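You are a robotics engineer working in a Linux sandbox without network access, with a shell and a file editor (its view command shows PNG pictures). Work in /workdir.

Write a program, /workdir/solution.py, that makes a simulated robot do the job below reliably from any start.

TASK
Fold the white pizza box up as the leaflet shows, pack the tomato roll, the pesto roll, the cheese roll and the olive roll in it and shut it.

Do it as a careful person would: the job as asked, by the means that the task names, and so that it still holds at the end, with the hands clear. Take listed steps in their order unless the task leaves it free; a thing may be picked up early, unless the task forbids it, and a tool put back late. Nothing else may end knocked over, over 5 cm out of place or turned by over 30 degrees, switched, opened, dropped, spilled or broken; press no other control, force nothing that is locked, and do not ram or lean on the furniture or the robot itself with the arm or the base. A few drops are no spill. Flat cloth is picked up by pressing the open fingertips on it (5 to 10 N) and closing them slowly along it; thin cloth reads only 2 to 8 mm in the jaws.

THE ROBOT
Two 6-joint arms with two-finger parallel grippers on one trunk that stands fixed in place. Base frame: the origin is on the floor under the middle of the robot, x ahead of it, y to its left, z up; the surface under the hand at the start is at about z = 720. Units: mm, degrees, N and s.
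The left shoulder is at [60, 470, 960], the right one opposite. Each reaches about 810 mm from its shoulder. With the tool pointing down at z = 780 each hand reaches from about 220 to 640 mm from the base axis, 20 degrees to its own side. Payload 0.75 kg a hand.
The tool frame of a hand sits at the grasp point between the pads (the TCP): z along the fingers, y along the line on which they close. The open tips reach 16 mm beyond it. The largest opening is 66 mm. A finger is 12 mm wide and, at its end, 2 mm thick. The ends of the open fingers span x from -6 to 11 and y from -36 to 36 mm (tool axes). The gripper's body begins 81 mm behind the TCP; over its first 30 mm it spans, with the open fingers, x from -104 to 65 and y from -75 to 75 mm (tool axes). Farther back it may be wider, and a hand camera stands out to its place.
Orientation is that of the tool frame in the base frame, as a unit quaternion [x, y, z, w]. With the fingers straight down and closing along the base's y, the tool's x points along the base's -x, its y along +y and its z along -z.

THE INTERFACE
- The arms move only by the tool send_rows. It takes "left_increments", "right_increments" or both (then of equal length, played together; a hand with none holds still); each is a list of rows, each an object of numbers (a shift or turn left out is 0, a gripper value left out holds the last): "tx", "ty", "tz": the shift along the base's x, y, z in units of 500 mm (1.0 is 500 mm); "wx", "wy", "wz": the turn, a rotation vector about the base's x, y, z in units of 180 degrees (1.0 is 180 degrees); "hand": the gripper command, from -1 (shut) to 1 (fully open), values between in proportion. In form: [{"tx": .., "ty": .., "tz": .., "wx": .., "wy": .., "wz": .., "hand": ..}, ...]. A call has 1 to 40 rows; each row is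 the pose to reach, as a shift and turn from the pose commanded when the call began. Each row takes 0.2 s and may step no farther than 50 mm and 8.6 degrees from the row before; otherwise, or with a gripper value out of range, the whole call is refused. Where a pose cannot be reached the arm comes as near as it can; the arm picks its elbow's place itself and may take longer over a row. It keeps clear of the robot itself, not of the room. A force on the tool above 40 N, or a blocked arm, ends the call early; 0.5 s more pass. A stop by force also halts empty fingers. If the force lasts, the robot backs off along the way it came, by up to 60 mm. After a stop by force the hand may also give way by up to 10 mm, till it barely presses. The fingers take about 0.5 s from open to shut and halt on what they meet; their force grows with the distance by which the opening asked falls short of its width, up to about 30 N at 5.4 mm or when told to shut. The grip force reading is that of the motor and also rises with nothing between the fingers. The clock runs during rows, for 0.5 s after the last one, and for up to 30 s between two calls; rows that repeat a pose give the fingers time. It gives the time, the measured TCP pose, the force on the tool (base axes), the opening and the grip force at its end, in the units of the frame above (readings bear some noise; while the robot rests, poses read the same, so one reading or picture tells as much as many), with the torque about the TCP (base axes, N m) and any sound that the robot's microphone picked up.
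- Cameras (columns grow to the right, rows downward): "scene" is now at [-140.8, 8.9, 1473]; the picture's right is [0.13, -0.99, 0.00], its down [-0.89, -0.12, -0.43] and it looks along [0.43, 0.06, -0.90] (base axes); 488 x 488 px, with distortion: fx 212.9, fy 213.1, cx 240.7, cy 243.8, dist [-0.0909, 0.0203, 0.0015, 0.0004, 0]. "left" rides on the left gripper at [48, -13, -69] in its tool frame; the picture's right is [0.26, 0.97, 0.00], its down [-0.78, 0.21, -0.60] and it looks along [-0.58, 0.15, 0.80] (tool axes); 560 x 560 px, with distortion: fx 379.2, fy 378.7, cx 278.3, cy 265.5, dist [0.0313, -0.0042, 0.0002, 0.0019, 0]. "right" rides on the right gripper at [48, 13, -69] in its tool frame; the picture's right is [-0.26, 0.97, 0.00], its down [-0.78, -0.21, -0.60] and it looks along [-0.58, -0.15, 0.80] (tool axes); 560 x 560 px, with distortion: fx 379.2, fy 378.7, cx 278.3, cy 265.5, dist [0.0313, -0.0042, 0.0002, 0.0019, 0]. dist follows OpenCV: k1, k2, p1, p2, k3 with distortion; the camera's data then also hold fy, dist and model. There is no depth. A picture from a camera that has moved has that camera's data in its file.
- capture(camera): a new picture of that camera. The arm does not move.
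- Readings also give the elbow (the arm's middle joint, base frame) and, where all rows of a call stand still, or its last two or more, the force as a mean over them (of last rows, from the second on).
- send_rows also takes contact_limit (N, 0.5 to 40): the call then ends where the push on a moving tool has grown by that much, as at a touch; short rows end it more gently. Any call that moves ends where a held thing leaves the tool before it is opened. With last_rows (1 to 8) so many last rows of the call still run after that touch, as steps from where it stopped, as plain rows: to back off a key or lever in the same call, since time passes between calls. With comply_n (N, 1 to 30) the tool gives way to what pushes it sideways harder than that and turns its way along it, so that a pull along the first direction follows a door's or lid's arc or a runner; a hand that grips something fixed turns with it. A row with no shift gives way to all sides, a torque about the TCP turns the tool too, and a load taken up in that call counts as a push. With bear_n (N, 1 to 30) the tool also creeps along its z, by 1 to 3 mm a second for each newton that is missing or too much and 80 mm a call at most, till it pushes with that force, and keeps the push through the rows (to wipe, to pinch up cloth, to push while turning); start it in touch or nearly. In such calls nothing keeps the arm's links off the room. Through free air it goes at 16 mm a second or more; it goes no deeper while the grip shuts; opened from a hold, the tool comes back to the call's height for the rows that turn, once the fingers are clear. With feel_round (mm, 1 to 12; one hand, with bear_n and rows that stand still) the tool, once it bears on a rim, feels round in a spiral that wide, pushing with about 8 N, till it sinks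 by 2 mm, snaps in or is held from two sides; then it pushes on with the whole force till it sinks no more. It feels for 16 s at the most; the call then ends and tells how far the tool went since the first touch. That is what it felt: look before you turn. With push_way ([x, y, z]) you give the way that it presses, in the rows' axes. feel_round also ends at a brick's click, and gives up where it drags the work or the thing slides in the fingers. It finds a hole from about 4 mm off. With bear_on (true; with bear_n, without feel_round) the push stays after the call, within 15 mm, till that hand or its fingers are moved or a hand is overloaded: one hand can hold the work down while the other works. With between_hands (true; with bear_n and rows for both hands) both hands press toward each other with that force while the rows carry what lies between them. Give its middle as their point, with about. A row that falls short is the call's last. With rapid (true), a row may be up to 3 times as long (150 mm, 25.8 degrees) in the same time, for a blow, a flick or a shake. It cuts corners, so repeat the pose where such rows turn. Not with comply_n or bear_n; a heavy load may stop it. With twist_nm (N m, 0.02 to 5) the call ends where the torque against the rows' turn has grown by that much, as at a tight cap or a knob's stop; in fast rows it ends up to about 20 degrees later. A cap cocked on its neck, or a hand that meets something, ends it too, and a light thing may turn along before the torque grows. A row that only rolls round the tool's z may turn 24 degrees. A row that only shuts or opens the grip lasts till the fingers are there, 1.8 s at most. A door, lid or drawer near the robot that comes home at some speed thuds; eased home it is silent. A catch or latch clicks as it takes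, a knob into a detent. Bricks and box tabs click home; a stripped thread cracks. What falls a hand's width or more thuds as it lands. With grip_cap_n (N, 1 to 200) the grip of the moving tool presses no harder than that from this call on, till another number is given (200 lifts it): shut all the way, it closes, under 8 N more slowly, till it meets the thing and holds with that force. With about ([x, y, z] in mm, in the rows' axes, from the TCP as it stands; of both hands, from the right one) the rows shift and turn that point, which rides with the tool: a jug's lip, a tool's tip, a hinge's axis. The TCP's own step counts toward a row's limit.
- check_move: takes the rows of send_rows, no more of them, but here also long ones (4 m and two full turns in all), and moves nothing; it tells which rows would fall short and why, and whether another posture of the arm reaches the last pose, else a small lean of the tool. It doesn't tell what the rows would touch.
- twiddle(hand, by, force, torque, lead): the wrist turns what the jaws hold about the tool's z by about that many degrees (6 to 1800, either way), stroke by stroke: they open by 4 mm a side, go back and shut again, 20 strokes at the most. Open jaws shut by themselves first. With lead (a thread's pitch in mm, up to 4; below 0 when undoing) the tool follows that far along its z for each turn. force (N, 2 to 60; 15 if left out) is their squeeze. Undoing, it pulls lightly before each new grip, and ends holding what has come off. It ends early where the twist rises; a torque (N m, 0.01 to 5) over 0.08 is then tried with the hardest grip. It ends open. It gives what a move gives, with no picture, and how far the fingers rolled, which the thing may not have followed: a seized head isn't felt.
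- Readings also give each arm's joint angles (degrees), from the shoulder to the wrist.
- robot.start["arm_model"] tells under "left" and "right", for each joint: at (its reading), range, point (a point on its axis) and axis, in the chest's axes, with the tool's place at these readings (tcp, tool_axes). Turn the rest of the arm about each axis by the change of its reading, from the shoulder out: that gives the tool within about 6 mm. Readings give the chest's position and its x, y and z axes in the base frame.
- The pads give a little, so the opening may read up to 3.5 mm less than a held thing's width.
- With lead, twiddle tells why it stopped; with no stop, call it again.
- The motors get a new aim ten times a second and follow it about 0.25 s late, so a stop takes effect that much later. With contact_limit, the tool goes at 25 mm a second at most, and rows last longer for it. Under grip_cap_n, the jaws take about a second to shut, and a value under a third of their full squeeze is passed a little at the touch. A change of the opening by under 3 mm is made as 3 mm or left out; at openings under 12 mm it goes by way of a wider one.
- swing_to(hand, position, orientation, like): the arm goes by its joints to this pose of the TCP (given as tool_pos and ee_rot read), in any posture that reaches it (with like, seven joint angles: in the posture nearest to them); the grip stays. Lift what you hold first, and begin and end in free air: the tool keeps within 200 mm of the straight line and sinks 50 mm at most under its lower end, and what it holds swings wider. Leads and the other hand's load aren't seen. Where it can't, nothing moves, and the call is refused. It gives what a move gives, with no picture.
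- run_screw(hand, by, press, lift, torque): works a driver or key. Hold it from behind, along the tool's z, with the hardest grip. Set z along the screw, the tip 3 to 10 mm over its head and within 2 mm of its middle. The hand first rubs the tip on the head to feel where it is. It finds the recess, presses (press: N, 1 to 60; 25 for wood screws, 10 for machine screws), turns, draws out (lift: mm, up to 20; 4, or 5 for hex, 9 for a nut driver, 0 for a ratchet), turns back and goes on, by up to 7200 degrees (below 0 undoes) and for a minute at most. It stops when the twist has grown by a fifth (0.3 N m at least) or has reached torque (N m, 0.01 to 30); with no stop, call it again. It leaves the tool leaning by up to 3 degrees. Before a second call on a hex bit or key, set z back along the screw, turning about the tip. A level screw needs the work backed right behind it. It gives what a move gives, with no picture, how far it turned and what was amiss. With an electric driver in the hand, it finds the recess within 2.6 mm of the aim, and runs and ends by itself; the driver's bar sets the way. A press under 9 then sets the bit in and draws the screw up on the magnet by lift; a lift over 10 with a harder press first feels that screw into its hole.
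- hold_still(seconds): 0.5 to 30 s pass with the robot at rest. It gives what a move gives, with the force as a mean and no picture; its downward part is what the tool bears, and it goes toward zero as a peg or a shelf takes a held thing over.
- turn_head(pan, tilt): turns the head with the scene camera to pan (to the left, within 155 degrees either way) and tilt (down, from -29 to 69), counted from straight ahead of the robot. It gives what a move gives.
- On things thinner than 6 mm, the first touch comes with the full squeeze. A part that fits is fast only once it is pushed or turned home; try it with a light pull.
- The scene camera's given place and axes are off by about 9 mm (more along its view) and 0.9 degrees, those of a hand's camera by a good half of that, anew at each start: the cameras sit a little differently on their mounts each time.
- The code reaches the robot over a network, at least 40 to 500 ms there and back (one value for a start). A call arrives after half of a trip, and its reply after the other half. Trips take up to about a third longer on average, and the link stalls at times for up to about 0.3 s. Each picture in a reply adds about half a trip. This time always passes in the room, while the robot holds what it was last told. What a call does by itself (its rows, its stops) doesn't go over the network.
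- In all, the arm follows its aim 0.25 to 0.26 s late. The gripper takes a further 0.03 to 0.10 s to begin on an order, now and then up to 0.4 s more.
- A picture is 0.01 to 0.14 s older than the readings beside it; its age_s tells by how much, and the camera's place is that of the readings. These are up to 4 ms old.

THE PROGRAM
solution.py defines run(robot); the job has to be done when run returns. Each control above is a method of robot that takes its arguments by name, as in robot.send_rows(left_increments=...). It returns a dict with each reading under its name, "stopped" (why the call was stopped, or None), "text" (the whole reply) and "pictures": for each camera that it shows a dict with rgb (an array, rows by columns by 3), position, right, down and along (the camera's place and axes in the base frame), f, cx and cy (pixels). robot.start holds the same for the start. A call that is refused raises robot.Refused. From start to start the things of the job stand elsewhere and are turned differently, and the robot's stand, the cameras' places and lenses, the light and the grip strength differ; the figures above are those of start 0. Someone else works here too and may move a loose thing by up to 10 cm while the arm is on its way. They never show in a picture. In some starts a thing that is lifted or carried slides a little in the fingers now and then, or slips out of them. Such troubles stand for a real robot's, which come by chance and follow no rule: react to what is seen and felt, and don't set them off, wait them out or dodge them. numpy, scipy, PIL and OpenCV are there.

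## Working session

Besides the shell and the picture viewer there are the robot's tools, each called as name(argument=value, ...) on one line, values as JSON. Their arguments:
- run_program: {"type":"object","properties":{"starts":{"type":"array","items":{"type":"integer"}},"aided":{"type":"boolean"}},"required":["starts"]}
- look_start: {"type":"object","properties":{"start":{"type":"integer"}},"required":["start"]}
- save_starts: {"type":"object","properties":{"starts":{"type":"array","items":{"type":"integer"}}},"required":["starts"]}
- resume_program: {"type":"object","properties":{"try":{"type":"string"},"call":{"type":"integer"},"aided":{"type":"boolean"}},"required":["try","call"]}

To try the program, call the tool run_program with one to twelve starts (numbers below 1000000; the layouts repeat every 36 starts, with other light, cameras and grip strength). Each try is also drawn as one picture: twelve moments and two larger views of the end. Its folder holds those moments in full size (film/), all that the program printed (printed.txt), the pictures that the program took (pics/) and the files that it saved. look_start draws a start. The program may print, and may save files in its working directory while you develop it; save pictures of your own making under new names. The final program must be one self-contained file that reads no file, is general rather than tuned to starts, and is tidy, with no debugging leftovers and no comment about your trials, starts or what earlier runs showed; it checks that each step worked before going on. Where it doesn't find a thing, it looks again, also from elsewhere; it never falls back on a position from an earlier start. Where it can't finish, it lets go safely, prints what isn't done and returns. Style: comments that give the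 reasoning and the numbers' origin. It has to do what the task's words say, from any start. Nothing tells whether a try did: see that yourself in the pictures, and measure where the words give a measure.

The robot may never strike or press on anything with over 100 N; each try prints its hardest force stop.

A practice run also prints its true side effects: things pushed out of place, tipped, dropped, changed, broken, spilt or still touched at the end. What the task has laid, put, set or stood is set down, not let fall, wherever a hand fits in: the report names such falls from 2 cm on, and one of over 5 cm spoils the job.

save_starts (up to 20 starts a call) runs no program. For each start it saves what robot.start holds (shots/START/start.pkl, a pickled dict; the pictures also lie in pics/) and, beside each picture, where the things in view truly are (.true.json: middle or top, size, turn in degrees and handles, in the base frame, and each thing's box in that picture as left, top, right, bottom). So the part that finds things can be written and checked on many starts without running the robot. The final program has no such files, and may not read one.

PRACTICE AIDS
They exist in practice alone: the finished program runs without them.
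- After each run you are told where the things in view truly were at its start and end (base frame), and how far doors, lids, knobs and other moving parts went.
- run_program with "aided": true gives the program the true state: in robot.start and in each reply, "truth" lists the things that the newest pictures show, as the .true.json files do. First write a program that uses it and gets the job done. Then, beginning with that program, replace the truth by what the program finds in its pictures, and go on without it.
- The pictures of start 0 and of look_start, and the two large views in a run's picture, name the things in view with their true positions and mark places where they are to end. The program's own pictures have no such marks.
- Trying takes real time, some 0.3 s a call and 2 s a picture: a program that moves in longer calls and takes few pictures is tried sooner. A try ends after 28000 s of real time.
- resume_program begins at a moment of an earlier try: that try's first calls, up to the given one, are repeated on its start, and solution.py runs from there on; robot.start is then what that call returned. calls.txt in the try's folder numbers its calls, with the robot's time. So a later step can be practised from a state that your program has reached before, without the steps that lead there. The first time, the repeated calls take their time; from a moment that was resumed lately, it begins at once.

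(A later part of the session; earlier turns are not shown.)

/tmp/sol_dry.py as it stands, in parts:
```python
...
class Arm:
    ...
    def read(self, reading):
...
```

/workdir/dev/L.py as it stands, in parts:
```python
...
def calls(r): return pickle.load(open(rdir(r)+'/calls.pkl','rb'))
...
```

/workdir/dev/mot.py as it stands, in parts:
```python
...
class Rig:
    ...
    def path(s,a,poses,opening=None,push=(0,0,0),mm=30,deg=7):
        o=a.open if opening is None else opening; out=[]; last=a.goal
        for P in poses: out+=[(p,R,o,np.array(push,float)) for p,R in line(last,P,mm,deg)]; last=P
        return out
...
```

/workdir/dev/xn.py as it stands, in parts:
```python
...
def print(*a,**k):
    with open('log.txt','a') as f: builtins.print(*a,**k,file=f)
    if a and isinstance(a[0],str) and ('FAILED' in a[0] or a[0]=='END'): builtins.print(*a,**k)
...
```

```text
truly, at the start (base frame, mm): white pizza box middle [471.0, 305.0, 721.0], turned 34.0 degrees; tomato roll middle [430.0, 16.0, 742.0], turned 36.0 degrees; white pizza box inside top [470.0, 306.0, 723.0], turned 34.0 degrees; pesto roll middle [357.0, -38.0, 742.0], turned 116.0 degrees; cheese roll middle [487.0, -62.0, 742.0], turned -164.0 degrees; olive roll middle [414.0, -115.0, 742.0], turned -84.0 degrees; white pizza box left back ear middle [301.0, 335.0, 721.0], turned to 0.0 degrees (shut 90.0, open 0.0); white pizza box left side middle [367.0, 236.0, 721.0], turned to 0.0 degrees (shut 90.0, open 0.0); white pizza box back wall middle [405.0, 405.0, 721.0], turned to -0.0 degrees (shut 90.0, open 0.0); serving board middle [422.0, -50.0, 726.0], turned 36.0 degrees; white pizza box left lid wing middle [244.0, 439.0, 721.0], turned to 0.0 degrees (shut 90.0, open 0.0);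 white pizza box lid middle [341.0, 500.0, 721.0], turned to 0.0 degrees (shut 90.0, open 0.0); white pizza box left front ear middle [434.0, 136.0, 721.0], turned to -0.0 degrees (shut 90.0, open 0.0); white pizza box front wall middle [537.0, 205.0, 721.0], turned to -0.0 degrees (shut 90.0, open 0.0); white pizza box right back ear middle [509.0, 473.0, 721.0], turned to 0.0 degrees (shut 90.0, open 0.0); white pizza box right side middle [575.0, 374.0, 721.0], turned to 0.0 degrees (shut 90.0, open 0.0)
truly, at the end (base frame, mm): white pizza box middle [418.0, 215.0, 721.0], turned -1.0 degrees; white pizza box left back ear middle [350.0, 307.0, 747.0], turned to 89.5 degrees (shut 90.0, open 0.0); white pizza box back wall middle [421.0, 310.0, 747.0], turned to 87.6 degrees (shut 90.0, open 0.0); white pizza box lid middle [419.0, 222.0, 769.0], turned to 94.5 degrees (shut 90.0, open 0.0); white pizza box left lid wing middle [323.0, 221.0, 749.0], turned to 88.0 degrees (shut 90.0, open 0.0); white pizza box left side middle [319.0, 217.0, 747.0], turned to 89.6 degrees (shut 90.0, open 0.0); white pizza box right lid wing middle [514.0, 217.0, 749.0], turned to 88.0 degrees (shut 90.0, open 0.0); white pizza box right side middle [517.0, 212.0, 747.0], turned to 89.9 degrees (shut 90.0, open 0.0); white pizza box wall top middle [416.0, 124.0, 773.0], turned to 81.2 degrees (shut 90.0, open 0.0); white pizza box left front ear middle [346.0, 125.0, 747.0], turned to 89.6 degrees (shut 90.0, open 0.0); white pizza box lid flap middle [416.0, 132.0, 745.0], turned to 85.3 degrees (shut 90.0, open 0.0); white pizza box inner wall middle [416.0, 128.0, 748.0], turned to 97.9 degrees (shut 90.0, open 0.0)
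truly, parts that move: white pizza box left back ear turns from 90 (shut) to 0 (open) degrees: 0 at the start, -26.3 to 155.8 on the way, 89.5 at the end; white pizza box left side turns from 90 (shut) to 0 (open) degrees: 0 at the start, 0 to 146.9 on the way, 89.6 at the end; white pizza box back wall turns from 90 (shut) to 0 (open) degrees: -0 at the start, -0.8 to 90.5 on the way, 87.6 at the end; white pizza box left lid wing turns from 90 (shut) to 0 (open) degrees: 0 at the start, 0 to 150.1 on the way, 88 at the end; white pizza box lid turns from 90 (shut) to 0 (open) degrees: 0 at the start, -8 to 94.5 on the way, 94.5 at the end; white pizza box left front ear turns from 90 (shut) to 0 (open) degrees: -0 at the start, -25.9 to 150.3 on the way, 89.6 at the end; white pizza box front wall turns from 90 (shut) to 0 (open) degrees: -0 at the start, -1.2 to 90.9 on the way, 89.5 at the end; white pizza box right back ear turns from 90 (shut) to 0 (open) degrees: 0 at the start, -36.7 to 154.1 on the way, 89.5 at the end
The box is folded, packed and shut.

start 4053: the program ran to its end; ended at 1261 s after 627 calls; force stops 1, the hardest at 40 N; side effects: none; picture: runs/126_start4053/film.png
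truly, at the start (base frame, mm): white pizza box middle [533.0, 305.0, 721.0], turned -2.0 degrees; tomato roll middle [514.0, 36.0, 742.0], turned 7.0 degrees; white pizza box inside top [533.0, 307.0, 723.0], turned -2.0 degrees; pesto roll middle [425.0, 25.0, 742.0], turned 87.0 degrees; cheese roll middle [525.0, -59.0, 742.0], turned 167.0 degrees; olive roll middle [436.0, -70.0, 742.0], turned -113.0 degrees; white pizza box left side middle [409.0, 309.0, 721.0], turned to 0.0 degrees (shut 90.0, open 0.0); white pizza box back wall middle [537.0, 425.0, 721.0], turned to -0.0 degrees (shut 90.0, open 0.0); white pizza box left back ear middle [412.0, 428.0, 721.0], turned to 0.0 degrees (shut 90.0, open 0.0); serving board middle [475.0, -17.0, 726.0], turned 7.0 degrees; white pizza box front wall middle [530.0, 185.0, 721.0], turned to -0.0 degrees (shut 90.0, open 0.0); white pizza box lid middle [540.0, 539.0, 721.0], turned to 0.0 degrees (shut 90.0, open 0.0); white pizza box left front ear middle [405.0, 189.0, 721.0], turned to -0.0 degrees (shut 90.0, open 0.0); white pizza box left lid wing middle [426.0, 546.0, 721.0], turned to 0.0 degrees (shut 90.0, open 0.0); white pizza box right side middle [658.0, 301.0, 721.0], turned to 0.0 degrees (shut 90.0, open 0.0); white pizza box right back ear middle [661.0, 421.0, 721.0], turned to 0.0 degrees (shut 90.0, open 0.0)
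truly, at the end (base frame, mm): white pizza box middle [431.0, 223.0, 721.0], turned -1.0 degrees; white pizza box back wall middle [433.0, 318.0, 747.0], turned to 87.6 degrees (shut 90.0, open 0.0); white pizza box lid middle [431.0, 230.0, 769.0], turned to 94.4 degrees (shut 90.0, open 0.0); white pizza box left lid wing middle [336.0, 230.0, 749.0], turned to 88.0 degrees (shut 90.0, open 0.0); white pizza box left side middle [331.0, 226.0, 747.0], turned to 89.6 degrees (shut 90.0, open 0.0); white pizza box right lid wing middle [526.0, 225.0, 749.0], turned to 88.0 degrees (shut 90.0, open 0.0); white pizza box right side middle [530.0, 221.0, 747.0], turned to 89.6 degrees (shut 90.0, open 0.0); white pizza box wall top middle [428.0, 132.0, 773.0], turned to 86.9 degrees (shut 90.0, open 0.0); white pizza box left front ear middle [359.0, 134.0, 747.0], turned to 89.6 degrees (shut 90.0, open 0.0); white pizza box lid flap middle [429.0, 141.0, 745.0], turned to 85.4 degrees (shut 90.0, open 0.0); white pizza box inner wall middle [429.0, 136.0, 748.0], turned to 92.3 degrees (shut 90.0, open 0.0); white pizza box front wall middle [428.0, 129.0, 747.0], turned to 89.4 degrees (shut 90.0, open 0.0)
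truly, parts that move: white pizza box left side turns from 90 (shut) to 0 (open) degrees: 0 at the start, 0 to 145.3 on the way, 89.6 at the end; white pizza box back wall turns from 90 (shut) to 0 (open) degrees: -0 at the start, -4.2 to 90.5 on the way, 87.6 at the end; white pizza box left back ear turns from 90 (shut) to 0 (open) degrees: 0 at the start, -21.8 to 158 on the way, 89.5 at the end; white pizza box front wall turns from 90 (shut) to 0 (open) degrees: -0 at the start, -3.6 to 90.8 on the way, 89.4 at the end; white pizza box lid turns from 90 (shut) to 0 (open) degrees: 0 at the start, -5.7 to 94.5 on the way, 94.4 at the end; white pizza box left front ear turns from 90 (shut) to 0 (open) degrees: -0 at the start, -21.4 to 153.2 on the way, 89.6 at the end; white pizza box left lid wing turns from 90 (shut) to 0 (open) degrees: 0 at the start, -0.1 to 151.5 on the way, 88 at the end; white pizza box right side turns from 90 (shut) to 0 (open) degrees: 0 at the start, 0 to 148.1 on the way, 89.6 at the end
The box is folded, packed and shut.

start 4056: the program ran to its end; ended at 1291 s after 617 calls; force stops 3, the hardest at 40 N; side effects: none; picture: runs/126_start4056/film.png
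truly, at the start (base frame, mm): white pizza box middle [424.0, 176.0, 721.0], turned 15.0 degrees; tomato roll middle [410.0, -226.0, 742.0], turned -172.0 degrees; white pizza box inside top [424.0, 178.0, 723.0], turned 15.0 degrees; pesto roll middle [499.0, -214.0, 742.0], turned -92.0 degrees; cheese roll middle [397.0, -131.0, 742.0], turned -12.0 degrees; olive roll middle [486.0, -119.0, 742.0], turned 68.0 degrees; white pizza box left side middle [304.0, 143.0, 721.0], turned to 0.0 degrees (shut 90.0, open 0.0); white pizza box left back ear middle [273.0, 258.0, 721.0], turned to 0.0 degrees (shut 90.0, open 0.0); white pizza box left front ear middle [336.0, 27.0, 721.0], turned to -0.0 degrees (shut 90.0, open 0.0); serving board middle [448.0, -173.0, 726.0], turned -172.0 degrees; white pizza box back wall middle [393.0, 292.0, 721.0], turned to -0.0 degrees (shut 90.0, open 0.0); white pizza box front wall middle [456.0, 60.0, 721.0], turned to -0.0 degrees (shut 90.0, open 0.0); white pizza box wall top middle [463.0, 33.0, 721.0], turned to -0.0 degrees (shut 90.0, open 0.0); white pizza box inner wall middle [471.0, 5.0, 721.0], turned to -0.0 degrees (shut 90.0, open 0.0); white pizza box left lid wing middle [251.0, 375.0, 721.0], turned to 0.0 degrees (shut 90.0, open 0.0); white pizza box right side middle [544.0, 209.0, 721.0], turned to 0.0 degrees (shut 90.0, open 0.0)
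truly, at the end (base frame, mm): white pizza box middle [420.0, 78.0, 721.0], turned -1.0 degrees; white pizza box back wall middle [421.0, 173.0, 747.0], turned to 87.6 degrees (shut 90.0, open 0.0); serving board middle [452.0, -172.0, 726.0], turned -172.0 degrees
truly, parts that move: white pizza box left side turns from 90 (shut) to 0 (open) degrees: 0 at the start, 0 to 142.9 on the way, 89.6 at the end; white pizza box left back ear turns from 90 (shut) to 0 (open) degrees: 0 at the start, -14.7 to 157.3 on the way, 89.7 at the end; white pizza box left front ear turns from 90 (shut) to 0 (open) degrees: -0 at the start, -14.5 to 152.9 on the way, 89.6 at the end; white pizza box back wall turns from 90 (shut) to 0 (open) degrees: -0 at the start, -1.3 to 90.6 on the way, 87.6 at the end; white pizza box front wall turns from 90 (shut) to 0 (open) degrees: -0 at the start, -1.8 to 91.1 on the way, 89.4 at the end; white pizza box wall top turns from 90 (shut) to 0 (open) degrees: -0 at the start, -0.1 to 97.5 on the way, 88.4 at the end; white pizza box inner wall turns from 90 (shut) to 0 (open) degrees: -0 at the start, -0 to 109.1 on the way, 90.8 at the end; white pizza box left lid wing turns from 90 (shut) to 0 (open) degrees: 0 at the start, 0 to 151.7 on the way, 88.2 at the end
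The box is folded, packed and shut.

start 4058: the program ran to its end; ended at 1205 s after 601 calls; force stops 2, the hardest at 42 N; side effects: none; picture: runs/126_start4058/film.png
truly, at the start (base frame, mm): white pizza box middle [510.0, 374.0, 721.0], turned 34.0 degrees; tomato roll middle [505.0, -56.0, 742.0], turned -108.0 degrees; white pizza box inside top [509.0, 376.0, 723.0], turned 34.0 degrees; pesto roll middle [532.0, 29.0, 742.0], turned -28.0 degrees; cheese roll middle [413.0, -27.0, 742.0], turned 52.0 degrees; olive roll middle [441.0, 59.0, 742.0], turned 132.0 degrees; white pizza box left back ear middle [340.0, 405.0, 721.0], turned to 0.0 degrees (shut 90.0, open 0.0); white pizza box left side middle [406.0, 305.0, 721.0], turned to 0.0 degrees (shut 90.0, open 0.0); white pizza box left lid wing middle [283.0, 509.0, 721.0], turned to 0.0 degrees (shut 90.0, open 0.0); white pizza box back wall middle [443.0, 474.0, 721.0], turned to -0.0 degrees (shut 90.0, open 0.0); white pizza box left front ear middle [472.0, 205.0, 721.0], turned to -0.0 degrees (shut 90.0, open 0.0); white pizza box lid middle [380.0, 569.0, 721.0], turned to 0.0 degrees (shut 90.0, open 0.0); white pizza box front wall middle [576.0, 274.0, 721.0], turned to -0.0 degrees (shut 90.0, open 0.0); white pizza box wall top middle [592.0, 250.0, 721.0], turned to -0.0 degrees (shut 90.0, open 0.0); white pizza box right back ear middle [547.0, 542.0, 721.0], turned to 0.0 degrees (shut 90.0, open 0.0); white pizza box inner wall middle [608.0, 227.0, 721.0], turned to -0.0 degrees (shut 90.0, open 0.0)
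truly, at the end (base frame, mm): white pizza box middle [421.0, 258.0, 721.0], turned -2.0 degrees; white pizza box back wall middle [424.0, 353.0, 747.0], turned to 87.6 degrees (shut 90.0, open 0.0); white pizza box lid middle [421.0, 265.0, 769.0], turned to 94.5 degrees (shut 90.0, open 0.0); white pizza box left lid wing middle [326.0, 266.0, 749.0], turned to 88.0 degrees (shut 90.0, open 0.0); white pizza box left side middle [322.0, 261.0, 747.0], turned to 89.6 degrees (shut 90.0, open 0.0); white pizza box right lid wing middle [516.0, 260.0, 749.0], turned to 88.0 degrees (shut 90.0, open 0.0); white pizza box right side middle [520.0, 255.0, 747.0], turned to 89.7 degrees (shut 90.0, open 0.0); white pizza box wall top middle [418.0, 167.0, 773.0], turned to 88.3 degrees (shut 90.0, open 0.0); white pizza box left front ear middle [348.0, 170.0, 747.0], turned to 89.6 degrees (shut 90.0, open 0.0); white pizza box lid flap middle [418.0, 176.0, 745.0], turned to 85.3 degrees (shut 90.0, open 0.0); white pizza box front wall middle [418.0, 164.0, 747.0], turned to 89.4 degrees (shut 90.0, open 0.0)
truly, parts that move: white pizza box left back ear turns from 90 (shut) to 0 (open) degrees: 0 at the start, -27.2 to 154.6 on the way, 89.5 at the end; white pizza box left side turns from 90 (shut) to 0 (open) degrees: 0 at the start, 0 to 147.1 on the way, 89.6 at the end; white pizza box left lid wing turns from 90 (shut) to 0 (open) degrees: 0 at the start, 0 to 151.4 on the way, 88 at the end; white pizza box back wall turns from 90 (shut) to 0 (open) degrees: -0 at the start, -0.6 to 90.5 on the way, 87.6 at the end; white pizza box left front ear turns from 90 (shut) to 0 (open) degrees: -0 at the start, -26.8 to 153.7 on the way, 89.6 at the end; white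 pizza box lid turns from 90 (shut) to 0 (open) degrees: 0 at the start, -7 to 94.5 on the way, 94.5 at the end; white pizza box front wall turns from 90 (shut) to 0 (open) degrees: -0 at the start, -1 to 90.5 on the way, 89.4 at the end; white pizza box wall top turns from 90 (shut) to 0 (open) degrees: -0 at the start, -0.2 to 97.4 on the way, 88.3 at the end
The box is folded, packed and shut.

start 4065: the program ran to its end; ended at 1240 s after 632 calls; force stops 2, the hardest at 48 N; side effects: none; picture: runs/126_start4065/film.png
truly, at the start (base frame, mm): white pizza box middle [450.0, 226.0, 721.0], turned -24.0 degrees; tomato roll middle [502.0, -227.0, 742.0], turned -124.0 degrees; white pizza box inside top [451.0, 227.0, 723.0], turned -24.0 degrees; pesto roll middle [552.0, -152.0, 742.0], turned -44.0 degrees; cheese roll middle [422.0, -174.0, 742.0], turned 36.0 degrees; olive roll middle [472.0, -99.0, 742.0], turned 116.0 degrees; white pizza box wall top middle [390.0, 90.0, 721.0], turned to -0.0 degrees (shut 90.0, open 0.0); white pizza box front wall middle [402.0, 116.0, 721.0], turned to -0.0 degrees (shut 90.0, open 0.0); white pizza box left front ear middle [288.0, 166.0, 721.0], turned to -0.0 degrees (shut 90.0, open 0.0); white pizza box inner wall middle [379.0, 64.0, 721.0], turned to -0.0 degrees (shut 90.0, open 0.0); white pizza box left side middle [336.0, 276.0, 721.0], turned to 0.0 degrees (shut 90.0, open 0.0); serving board middle [487.0, -163.0, 726.0], turned -124.0 degrees; white pizza box right front ear middle [516.0, 66.0, 721.0], turned to -0.0 degrees (shut 90.0, open 0.0); white pizza box right side middle [564.0, 176.0, 721.0], turned to 0.0 degrees (shut 90.0, open 0.0); white pizza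 box back wall middle [499.0, 335.0, 721.0], turned to -0.0 degrees (shut 90.0, open 0.0); white pizza box left back ear middle [384.0, 385.0, 721.0], turned to 0.0 degrees (shut 90.0, open 0.0)
truly, at the end (base frame, mm): white pizza box middle [423.0, 110.0, 721.0], turned -1.0 degrees; white pizza box back wall middle [424.0, 205.0, 747.0], turned to 87.6 degrees (shut 90.0, open 0.0); white pizza box lid middle [423.0, 117.0, 769.0], turned to 94.5 degrees (shut 90.0, open 0.0); white pizza box left lid wing middle [327.0, 115.0, 749.0], turned to 88.0 degrees (shut 90.0, open 0.0)
truly, parts that move: white pizza box wall top turns from 90 (shut) to 0 (open) degrees: -0 at the start, -0.1 to 97.8 on the way, 87.2 at the end; white pizza box front wall turns from 90 (shut) to 0 (open) degrees: -0 at the start, -1.8 to 90.8 on the way, 89.4 at the end; white pizza box left front ear turns from 90 (shut) to 0 (open) degrees: -0 at the start, -22.3 to 155.3 on the way, 89.6 at the end; white pizza box inner wall turns from 90 (shut) to 0 (open) degrees: -0 at the start, -0 to 109.5 on the way, 92 at the end; white pizza box left side turns from 90 (shut) to 0 (open) degrees: 0 at the start, 0 to 145.6 on the way, 89.6 at the end; white pizza box right front ear turns from 90 (shut) to 0 (open) degrees: -0 at the start, -31.9 to 155.1 on the way, 89.6 at the end; white pizza box right side turns from 90 (shut) to 0 (open) degrees: 0 at the start, 0 to 149 on the way, 89.6 at the end; white pizza box back wall turns from 90 (shut) to 0 (open) degrees: -0 at the start, -0.7 to 90.5 on the way, 87.6 at the end
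The box is folded, packed and shut.
```

```bash
cd /workdir && ls runs/126_start4041 runs/126_start4041/film; tail -3 runs/126_start4041/calls.txt | cut -c1-300; for d in runs/126_*; do echo -n "${d: -4}: thud $(grep -ci thud $d/calls.txt) click $(grep -ci click $d/calls.txt) left $(grep -ci 'held thing' $d/calls.txt); "; done; cat > /tmp/a.py <<'E'
import glob,cv2,json,numpy as np
ims=[]
for r in sorted(glob.glob('/workdir/runs/126_start*')):
    P=sorted(glob.glob(r+'/pics/*_right.png')+glob.glob(r+'/pics/*_left.png'))
    def red(p):
        b,g,rr=cv2.imread(p).astype(float).transpose(2,0,1); m=((rr>1.6*g)&(abs(g-b)<.22*rr)&(rr>150)).astype(np.uint8)
        return cv2.morphologyEx(m,cv2.MORPH_OPEN,np.ones((9,9))).sum()
    R=[p for p in P if 'right' in p][-22:]; k=next(i for i,p in enumerate(R) if red(p)>6000)
    for p in (R[k-2],R[k]):
        im=cv2.resize(cv2.imread(p),(230,230),interpolation=cv2.INTER_AREA); cv2.putText(im,r[-4:],(3,20),0,.6,(0,255,0),2); ims.append(im)
cv2.imwrite('/workdir/v/a.png',np.vstack([np.hstack(ims[i:i+6]) for i in range(0,24,6)]))
P=sorted(glob.glob('/workdir/runs/126_start4041/pics/*t.png'))[-15:]; ims=[]
for p in P:
    im=cv2.resize(cv2.imread(p),(230,230),interpolation=cv2.INTER_AREA); cv2.putText(im,p.split('/')[-1][:-4],(3,20),0,.6,(0,255,0),2); ims.append(im)
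cv2.imwrite('/workdir/v/b.png',np.vstack([np.hstack(ims[i:i+5]) for i in range(0,15,5)]))
E
python3 /tmp/a.py
```

```text
runs/126_start4041:
calls.txt
film
film.png
pics
printed.txt
solution.py

runs/126_start4041/film:
00_0s.png
01_31s.png
02_79s.png
03_119s.png
04_193s.png
05_275s.png
06_428s.png
07_592s.png
08_735s.png
09_864s.png
10_1066s.png
11_1235s.png
605 1230.8 s capture
606 1232.6 s send_rows
607 1235.3 s send_rows
4034: thud 0 click 0 left 0; 4036: thud 0 click 0 left 0; 4039: thud 0 click 0 left 0; 4041: thud 0 click 0 left 0; 4043: thud 0 click 0 left 0; 4045: thud 0 click 0 left 0; 4048: thud 0 click 0 left 0; 4050: thud 0 click 0 left 0; 4053: thud 0 click 0 left 0; 4056: thud 0 click 0 left 0; 4058: thud 0 click 0 left 0; 4065: thud 0 click 0 left 0; 
```

View /workdir/v/a.png

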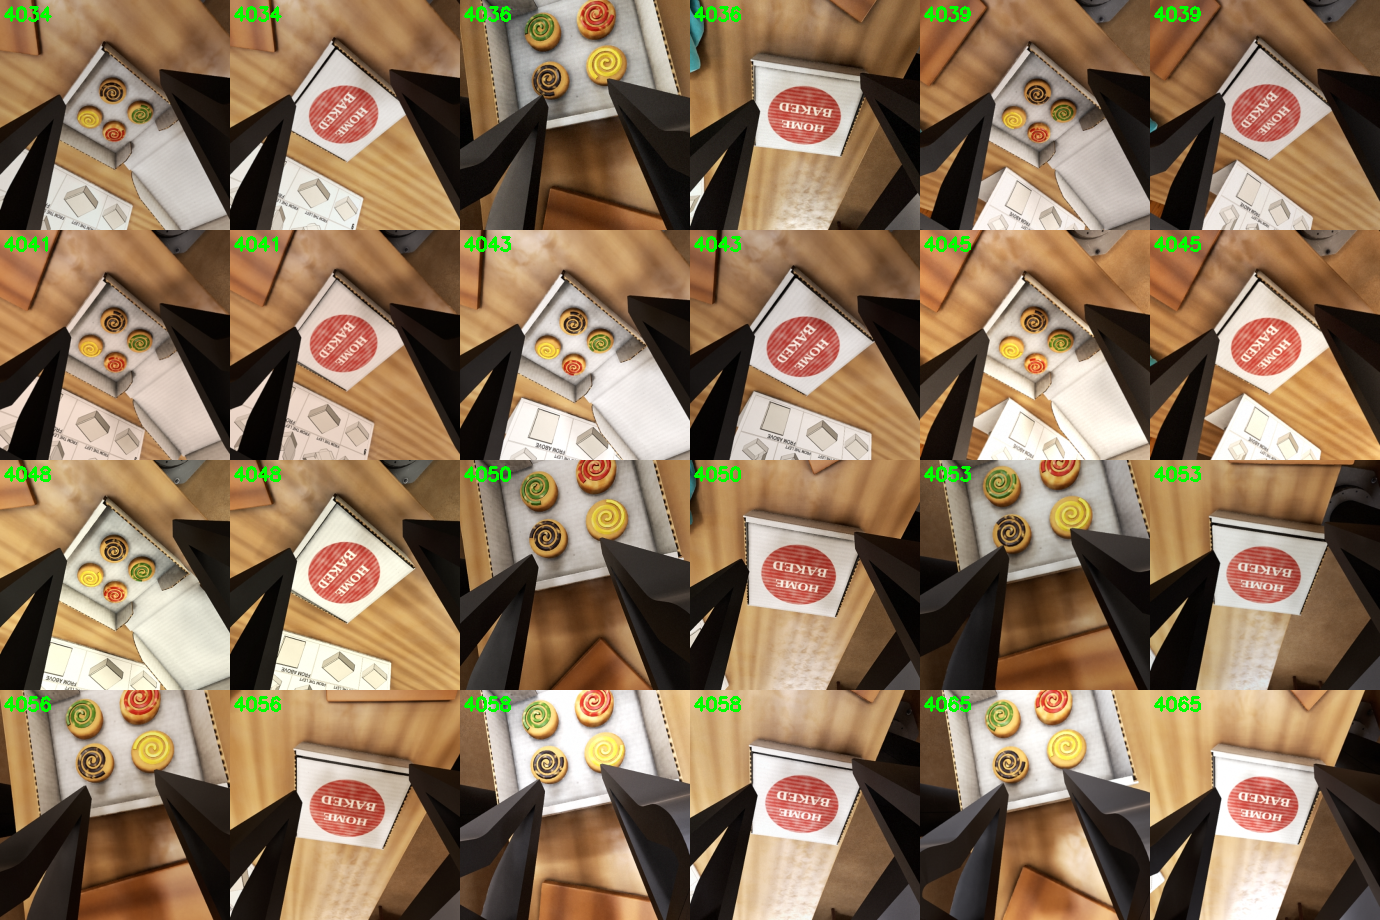

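View /workdir/v/b.png

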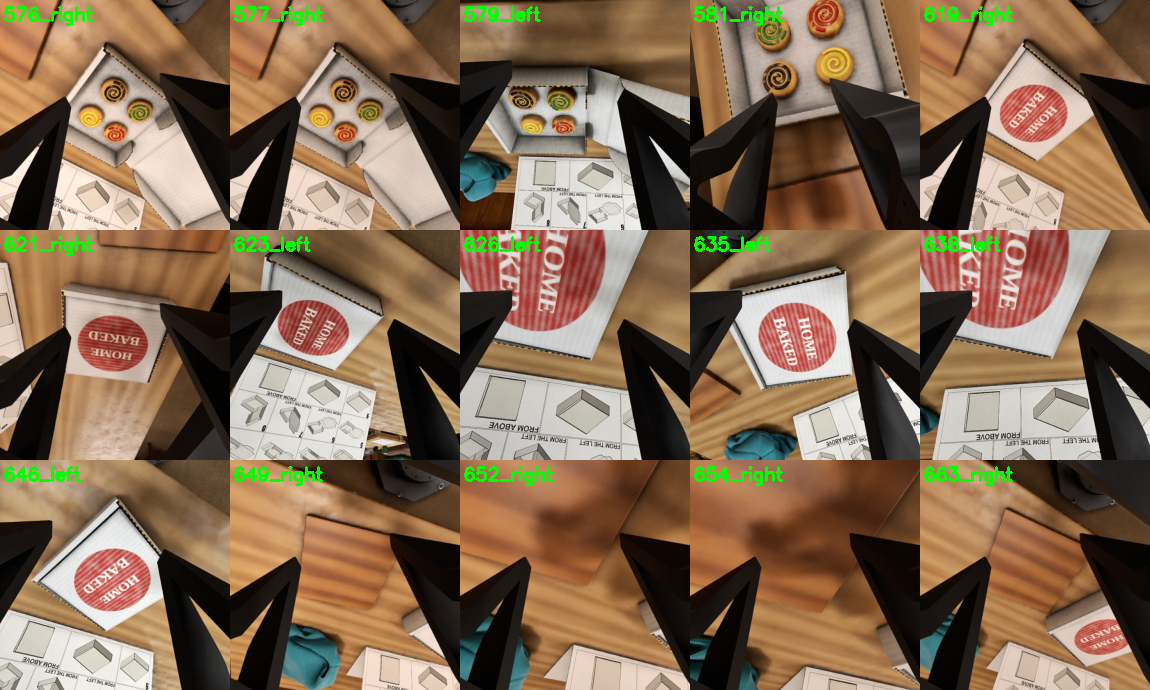

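```bash
cd /workdir && cat > /tmp/a.py <<'E'
exec(open('/workdir/dev/L.py').read())
from itertools import groupby
for r in sorted(glob.glob('/workdir/runs/126_start*')):
    P=sorted(glob.glob(r+'/pics/*.png')); G=max((list(g) for k,g in groupby(P,lambda p:p[-9:]) if k=='right.png'),key=len)
    print(r[-4:],len(G),G[0][-13:-10],end='; ')
print()
for r,t in (('124:3053',82.4),('125:3082',84.4),('124:3058',84.6),('124:3049',85.4),('124:3043',89.3),('125:3072',89.5),('124:3044',87.2)):
    C=[c for c in calls(r) if 'press_front' in c[3] and c[1]=='send_rows']
    print(r,t,' | '.join(f"{c[4]['right_tool_pos'][1]:.0f},{c[4]['right_tool_pos'][2]-736:.1f} F{c[4]['right_contact_force'][2]:.0f}{' click' if 'click' in c[4]['text'] else ''}" for c in C[2:]))
E
python3 /tmp/a.py
```

```text
4034 22 509; 4036 22 487; 4039 22 560; 4041 22 497; 4043 22 522; 4045 22 499; 4048 22 483; 4050 22 512; 4053 22 529; 4056 22 518; 4058 26 491; 4065 22 533; 
124:3053 82.4 -10,65.8 F6 | -12,58.1 F8 click | -12,58.0 F11 | -11,57.9 F16 | -12,57.3 F21 | -12,109.1 F-9
125:3082 84.4 -12,63.4 F6 | -15,50.9 F3 | -15,44.8 F5 | -13,105.3 F-9 | -468,283.9 F2 | -30,78.9 F5 | -30,62.1 F6 | -30,56.3 F13 click | -30,56.3 F12 | -30,56.2 F19 | -30,56.0 F23 | -30,105.0 F-9
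124:3058 84.6 -12,61.8 F5 | -13,54.8 F6 | -13,54.7 F10 | -13,54.5 F18 | -13,54.5 F23 | -16,104.2 F-8
124:3049 85.4 -5,63.0 F5 | -7,55.1 F8 | -6,55.0 F10 | -6,54.7 F15 | -7,54.4 F19 | -6,103.9 F-9
124:3043 89.3 -14,67.4 F4 | -15,58.8 F7 | -15,58.7 F9 | -15,58.4 F17 | -15,57.5 F23 | -15,108.8 F-8
125:3072 89.5 -6,63.3 F6 | -7,55.6 F11 | -6,55.5 F12 | -6,54.3 F17 | -7,54.2 F23 | -8,106.4 F-9
124:3044 87.2 -4,60.8 F6 | -5,54.2 F8 | -5,54.1 F11 | -4,53.6 F16 | -4,52.9 F26 | -4,102.6 F-9
```

```bash
cd /workdir && ls -la solution.py && wc -l solution.py && python3 -m py_compile solution.py && echo compiled && grep -nE "open\(|imwrite|imread|pickle|truth|np\.load|np\.save" solution.py | head; ls dev/keep | tail -5; diff -rq src dev/keep/src_126; ls runs | tail -14; cat runs/126_start4058/printed.txt | tail -20; ls runs/126_start4058 runs/126_start4058/pics | tail -90
```

```text
-rw-r--r-- 1 agent agent 100896 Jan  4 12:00 solution.py
1946 solution.py
compiled
src_121
src_124
src_125
src_126
v1.py
125_start3074
125_start3082
126_start4034
126_start4036
126_start4039
126_start4041
126_start4043
126_start4045
126_start4048
126_start4050
126_start4053
126_start4056
126_start4058
126_start4065
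The box is folded, packed and shut.
456_left.json
456_left.png
458_left.json
458_left.png
468_left.json
468_left.png
471_left.json
471_left.png
473_left.json
473_left.png
475_left.json
475_left.png
485_left.json
485_left.png
491_right.json
491_right.png
492_right.json
492_right.png
494_right.json
494_right.png
496_right.json
496_right.png
498_right.json
498_right.png
500_right.json
500_right.png
513_right.json
513_right.png
514_right.json
514_right.png
516_right.json
516_right.png
518_right.json
518_right.png
520_right.json
520_right.png
522_right.json
522_right.png
535_right.json
535_right.png
536_right.json
536_right.png
538_right.json
538_right.png
540_right.json
540_right.png
542_right.json
542_right.png
544_right.json
544_right.png
556_right.json
556_right.png
557_right.json
557_right.png
559_right.json
559_right.png
561_right.json
561_right.png
563_right.json
563_right.png
566_right.json
566_right.png
578_right.json
578_right.png
579_right.json
579_right.png
581_left.json
581_left.png
583_right.json
583_right.png
621_right.json
621_right.png
624_right.json
624_right.png
626_left.json
626_left.png
629_left.json
629_left.png
637_left.json
637_left.png
640_right.json
640_right.png
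642_right.json
642_right.png
645_right.json
645_right.png
647_right.json
647_right.png
657_right.json
657_right.png
```

```bash
cd /workdir && sed -n 486,585p runs/126_start4058/calls.txt | cut -c1-200; ls runs/126_start4058; ls runs/126_start4056/pics | grep right.png | tail -34 | tr '\n' ' '
```

```text
486 982.1 s capture
487 985.9 s send_rows
488 985.9 s capture
489 987.2 s send_rows
490 987.3 s capture
491 988.2 s send_rows
492 989.6 s send_rows
493 990.6 s send_rows
494 994.5 s send_rows
495 995.9 s send_rows
496 999.7 s send_rows
497 1001.1 s send_rows
498 1002.3 s send_rows
499 1003.7 s send_rows
500 1005.3 s send_rows
501 1007.4 s send_rows
502 1007.6 s capture
503 1008.5 s capture
504 1011.5 s send_rows
505 1011.5 s capture
506 1015.1 s send_rows
507 1015.2 s capture
508 1020.4 s send_rows
509 1020.5 s capture
510 1021.8 s send_rows
511 1021.9 s capture
512 1022.8 s send_rows
513 1024.2 s send_rows
514 1025.2 s send_rows
515 1031.9 s send_rows
516 1033.3 s send_rows
517 1036.1 s send_rows
518 1037.5 s send_rows
519 1038.7 s send_rows
520 1040.1 s send_rows
521 1041.7 s send_rows
522 1043.7 s send_rows
523 1043.8 s capture
524 1044.7 s capture
525 1048.6 s send_rows
526 1048.7 s capture
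527 1057.8 s send_rows
528 1057.8 s capture
529 1059.5 s send_rows
530 1060.7 s send_rows
531 1061.6 s send_rows
532 1062.6 s send_rows
533 1066.5 s send_rows
534 1069.3 s send_rows
535 1077.9 s send_rows
536 1079.6 s send_rows
537 1081.8 s send_rows
538 1082.6 s send_rows
539 1083.9 s send_rows
540 1084.7 s send_rows
541 1085.5 s send_rows
542 1086.7 s send_rows
543 1089.3 s send_rows
544 1090.1 s send_rows
545 1090.9 s send_rows
546 1091.7 s send_rows
547 1092.5 s send_rows
548 1093.3 s send_rows
549 1094.6 s send_rows
550 1095.4 s send_rows
551 1096.4 s send_rows
552 1097.8 s send_rows
553 1098.6 s send_rows
554 1099.4 s send_rows
555 1100.3 s send_rows
556 1102.5 s send_rows
557 1104.1 s send_rows
558 1105.3 s send_rows
559 1115.9 s hold_still
560 1118.1 s send_rows
561 1121.7 s send_rows
562 1125.7 s send_rows
563 1129.5 s send_rows
564 1133.2 s send_rows
565 1133.3 s capture
566 1136.2 s send_rows
567 1136.3 s capture
568 1140.8 s send_rows
569 1140.9 s capture
570 1147.3 s send_rows
571 1149.6 s send_rows
572 1149.7 s capture
573 1151.3 s send_rows
574 1152.5 s send_rows
575 1153.5 s send_rows
576 1154.5 s send_rows
577 1160.4 s send_rows
578 1162.0 s send_rows
579 1164.2 s send_rows
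580 1164.3 s capture
581 1168.1 s send_rows
582 1170.4 s send_rows
583 1170.5 s capture
584 1174.0 s send_rows
585 1174.1 s capture
calls.txt
film
film.png
pics
printed.txt
solution.py
357_right.png 359_right.png 366_right.png 401_right.png 448_right.png 518_right.png 519_right.png 521_right.png 523_right.png 525_right.png 538_right.png 539_right.png 541_right.png 543_right.png 545_right.png 558_right.png 559_right.png 561_right.png 563_right.png 565_right.png 577_right.png 578_right.png 580_right.png 582_right.png 584_right.png 597_right.png 598_right.png 602_right.png 640_right.png 642_right.png 661_right.png 664_right.png 666_right.png 675_right.png 
```

```bash
cd /workdir && python3 - <<'E'
import cv2,glob,numpy as np,os
fs=[f for f in sorted(glob.glob('runs/126_start4058/pics/*_right.png')) if 491<=int(os.path.basename(f)[:3])<=583]
ims=[]
for f in fs:
    im=cv2.resize(cv2.imread(f),(280,280));cv2.putText(im,os.path.basename(f)[:3],(5,20),0,0.7,(0,0,255),2);ims.append(im)
while len(ims)%6: ims.append(np.zeros_like(ims[0]))
cv2.imwrite('/tmp/m4058.png',np.vstack([np.hstack(ims[i:i+6]) for i in range(0,len(ims),6)]))
print(len(fs))
E
```

```text
27
```

View /tmp/m4058.png

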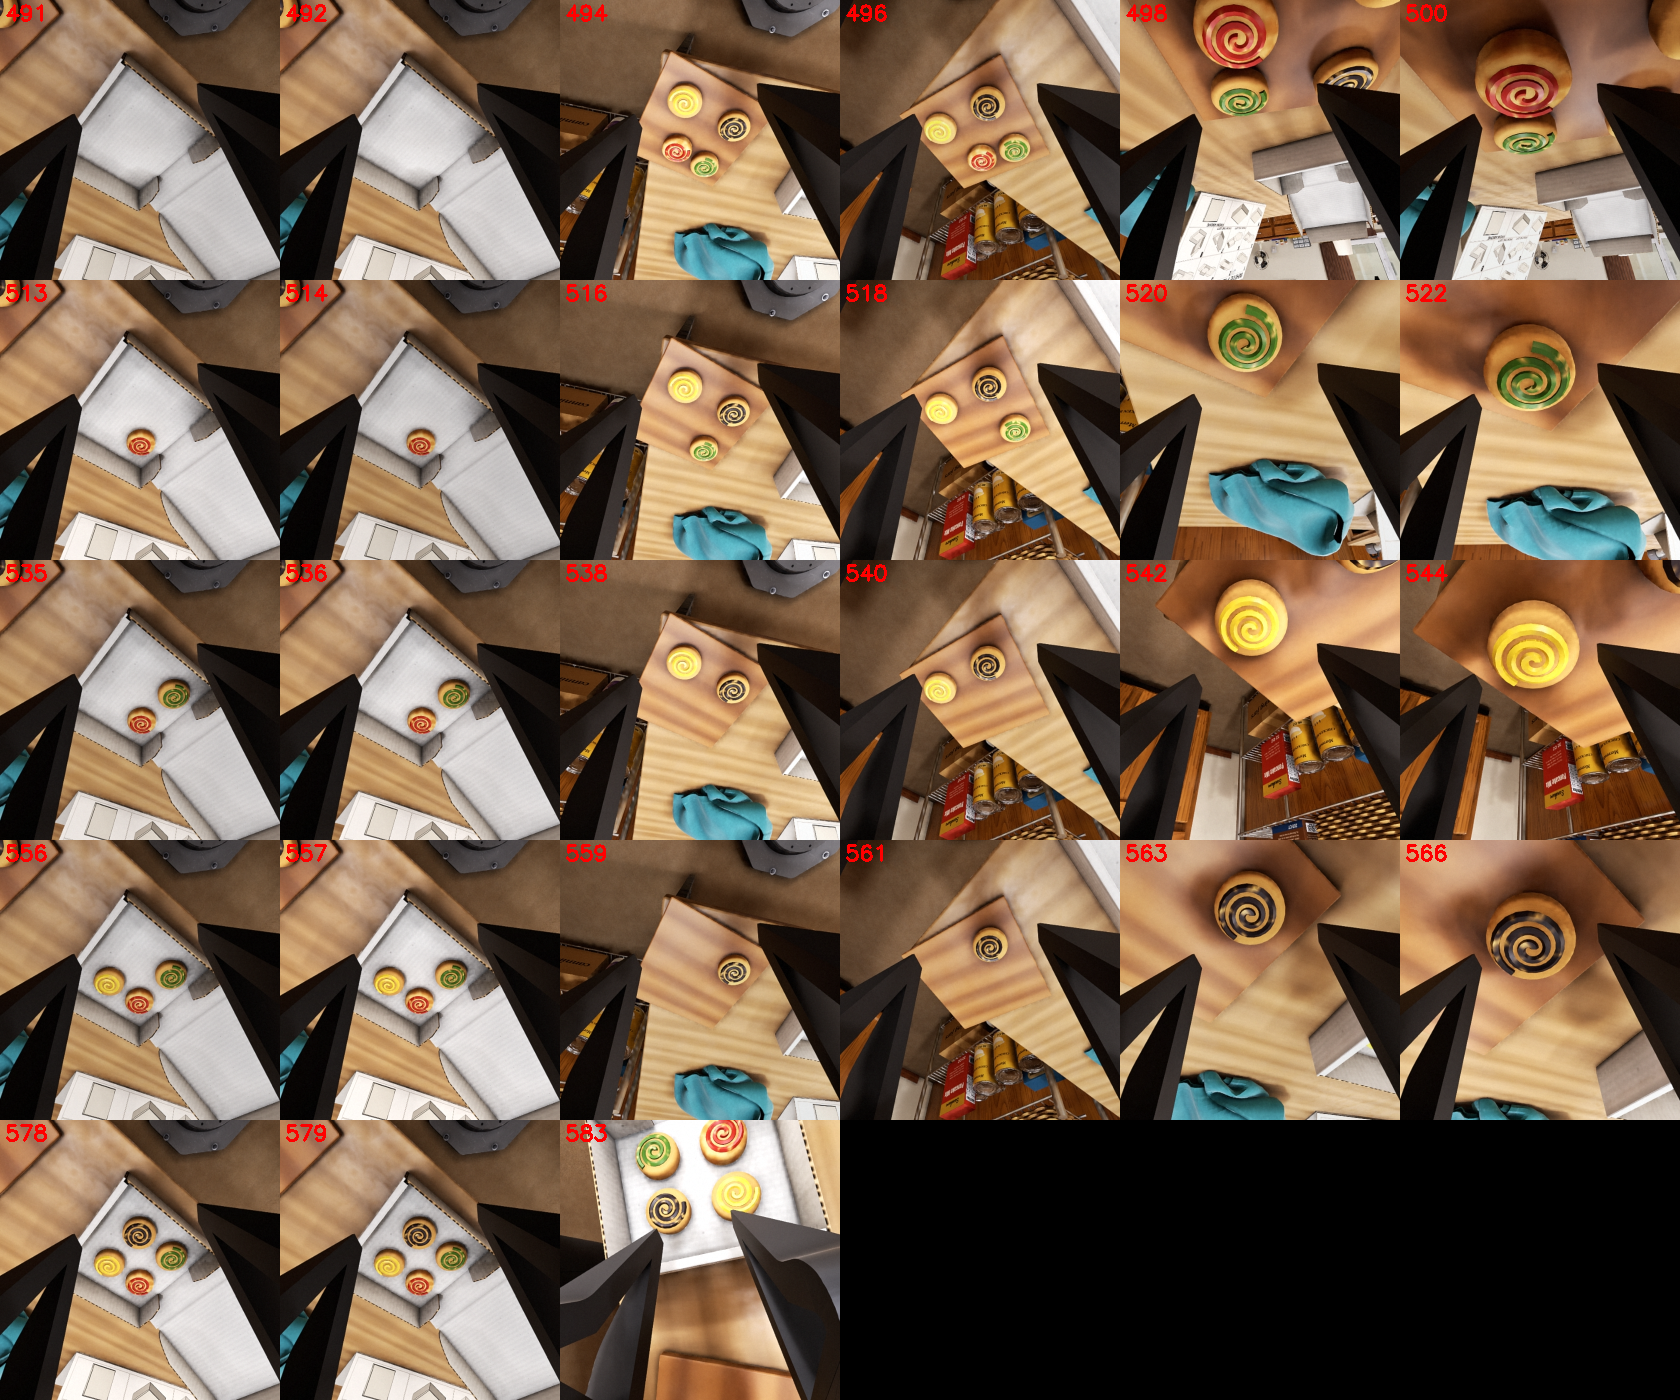

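```bash
cd /workdir && for d in runs/126_start*; do cmp -s $d/solution.py solution.py && echo -n "same "; echo "$d: $(tail -1 $d/printed.txt)"; done
```

```text
same runs/126_start4034: The box is folded, packed and shut.
same runs/126_start4036: The box is folded, packed and shut.
same runs/126_start4039: The box is folded, packed and shut.
same runs/126_start4041: The box is folded, packed and shut.
same runs/126_start4043: The box is folded, packed and shut.
same runs/126_start4045: The box is folded, packed and shut.
same runs/126_start4048: The box is folded, packed and shut.
same runs/126_start4050: The box is folded, packed and shut.
same runs/126_start4053: The box is folded, packed and shut.
same runs/126_start4056: The box is folded, packed and shut.
same runs/126_start4058: The box is folded, packed and shut.
same runs/126_start4065: The box is folded, packed and shut.
```

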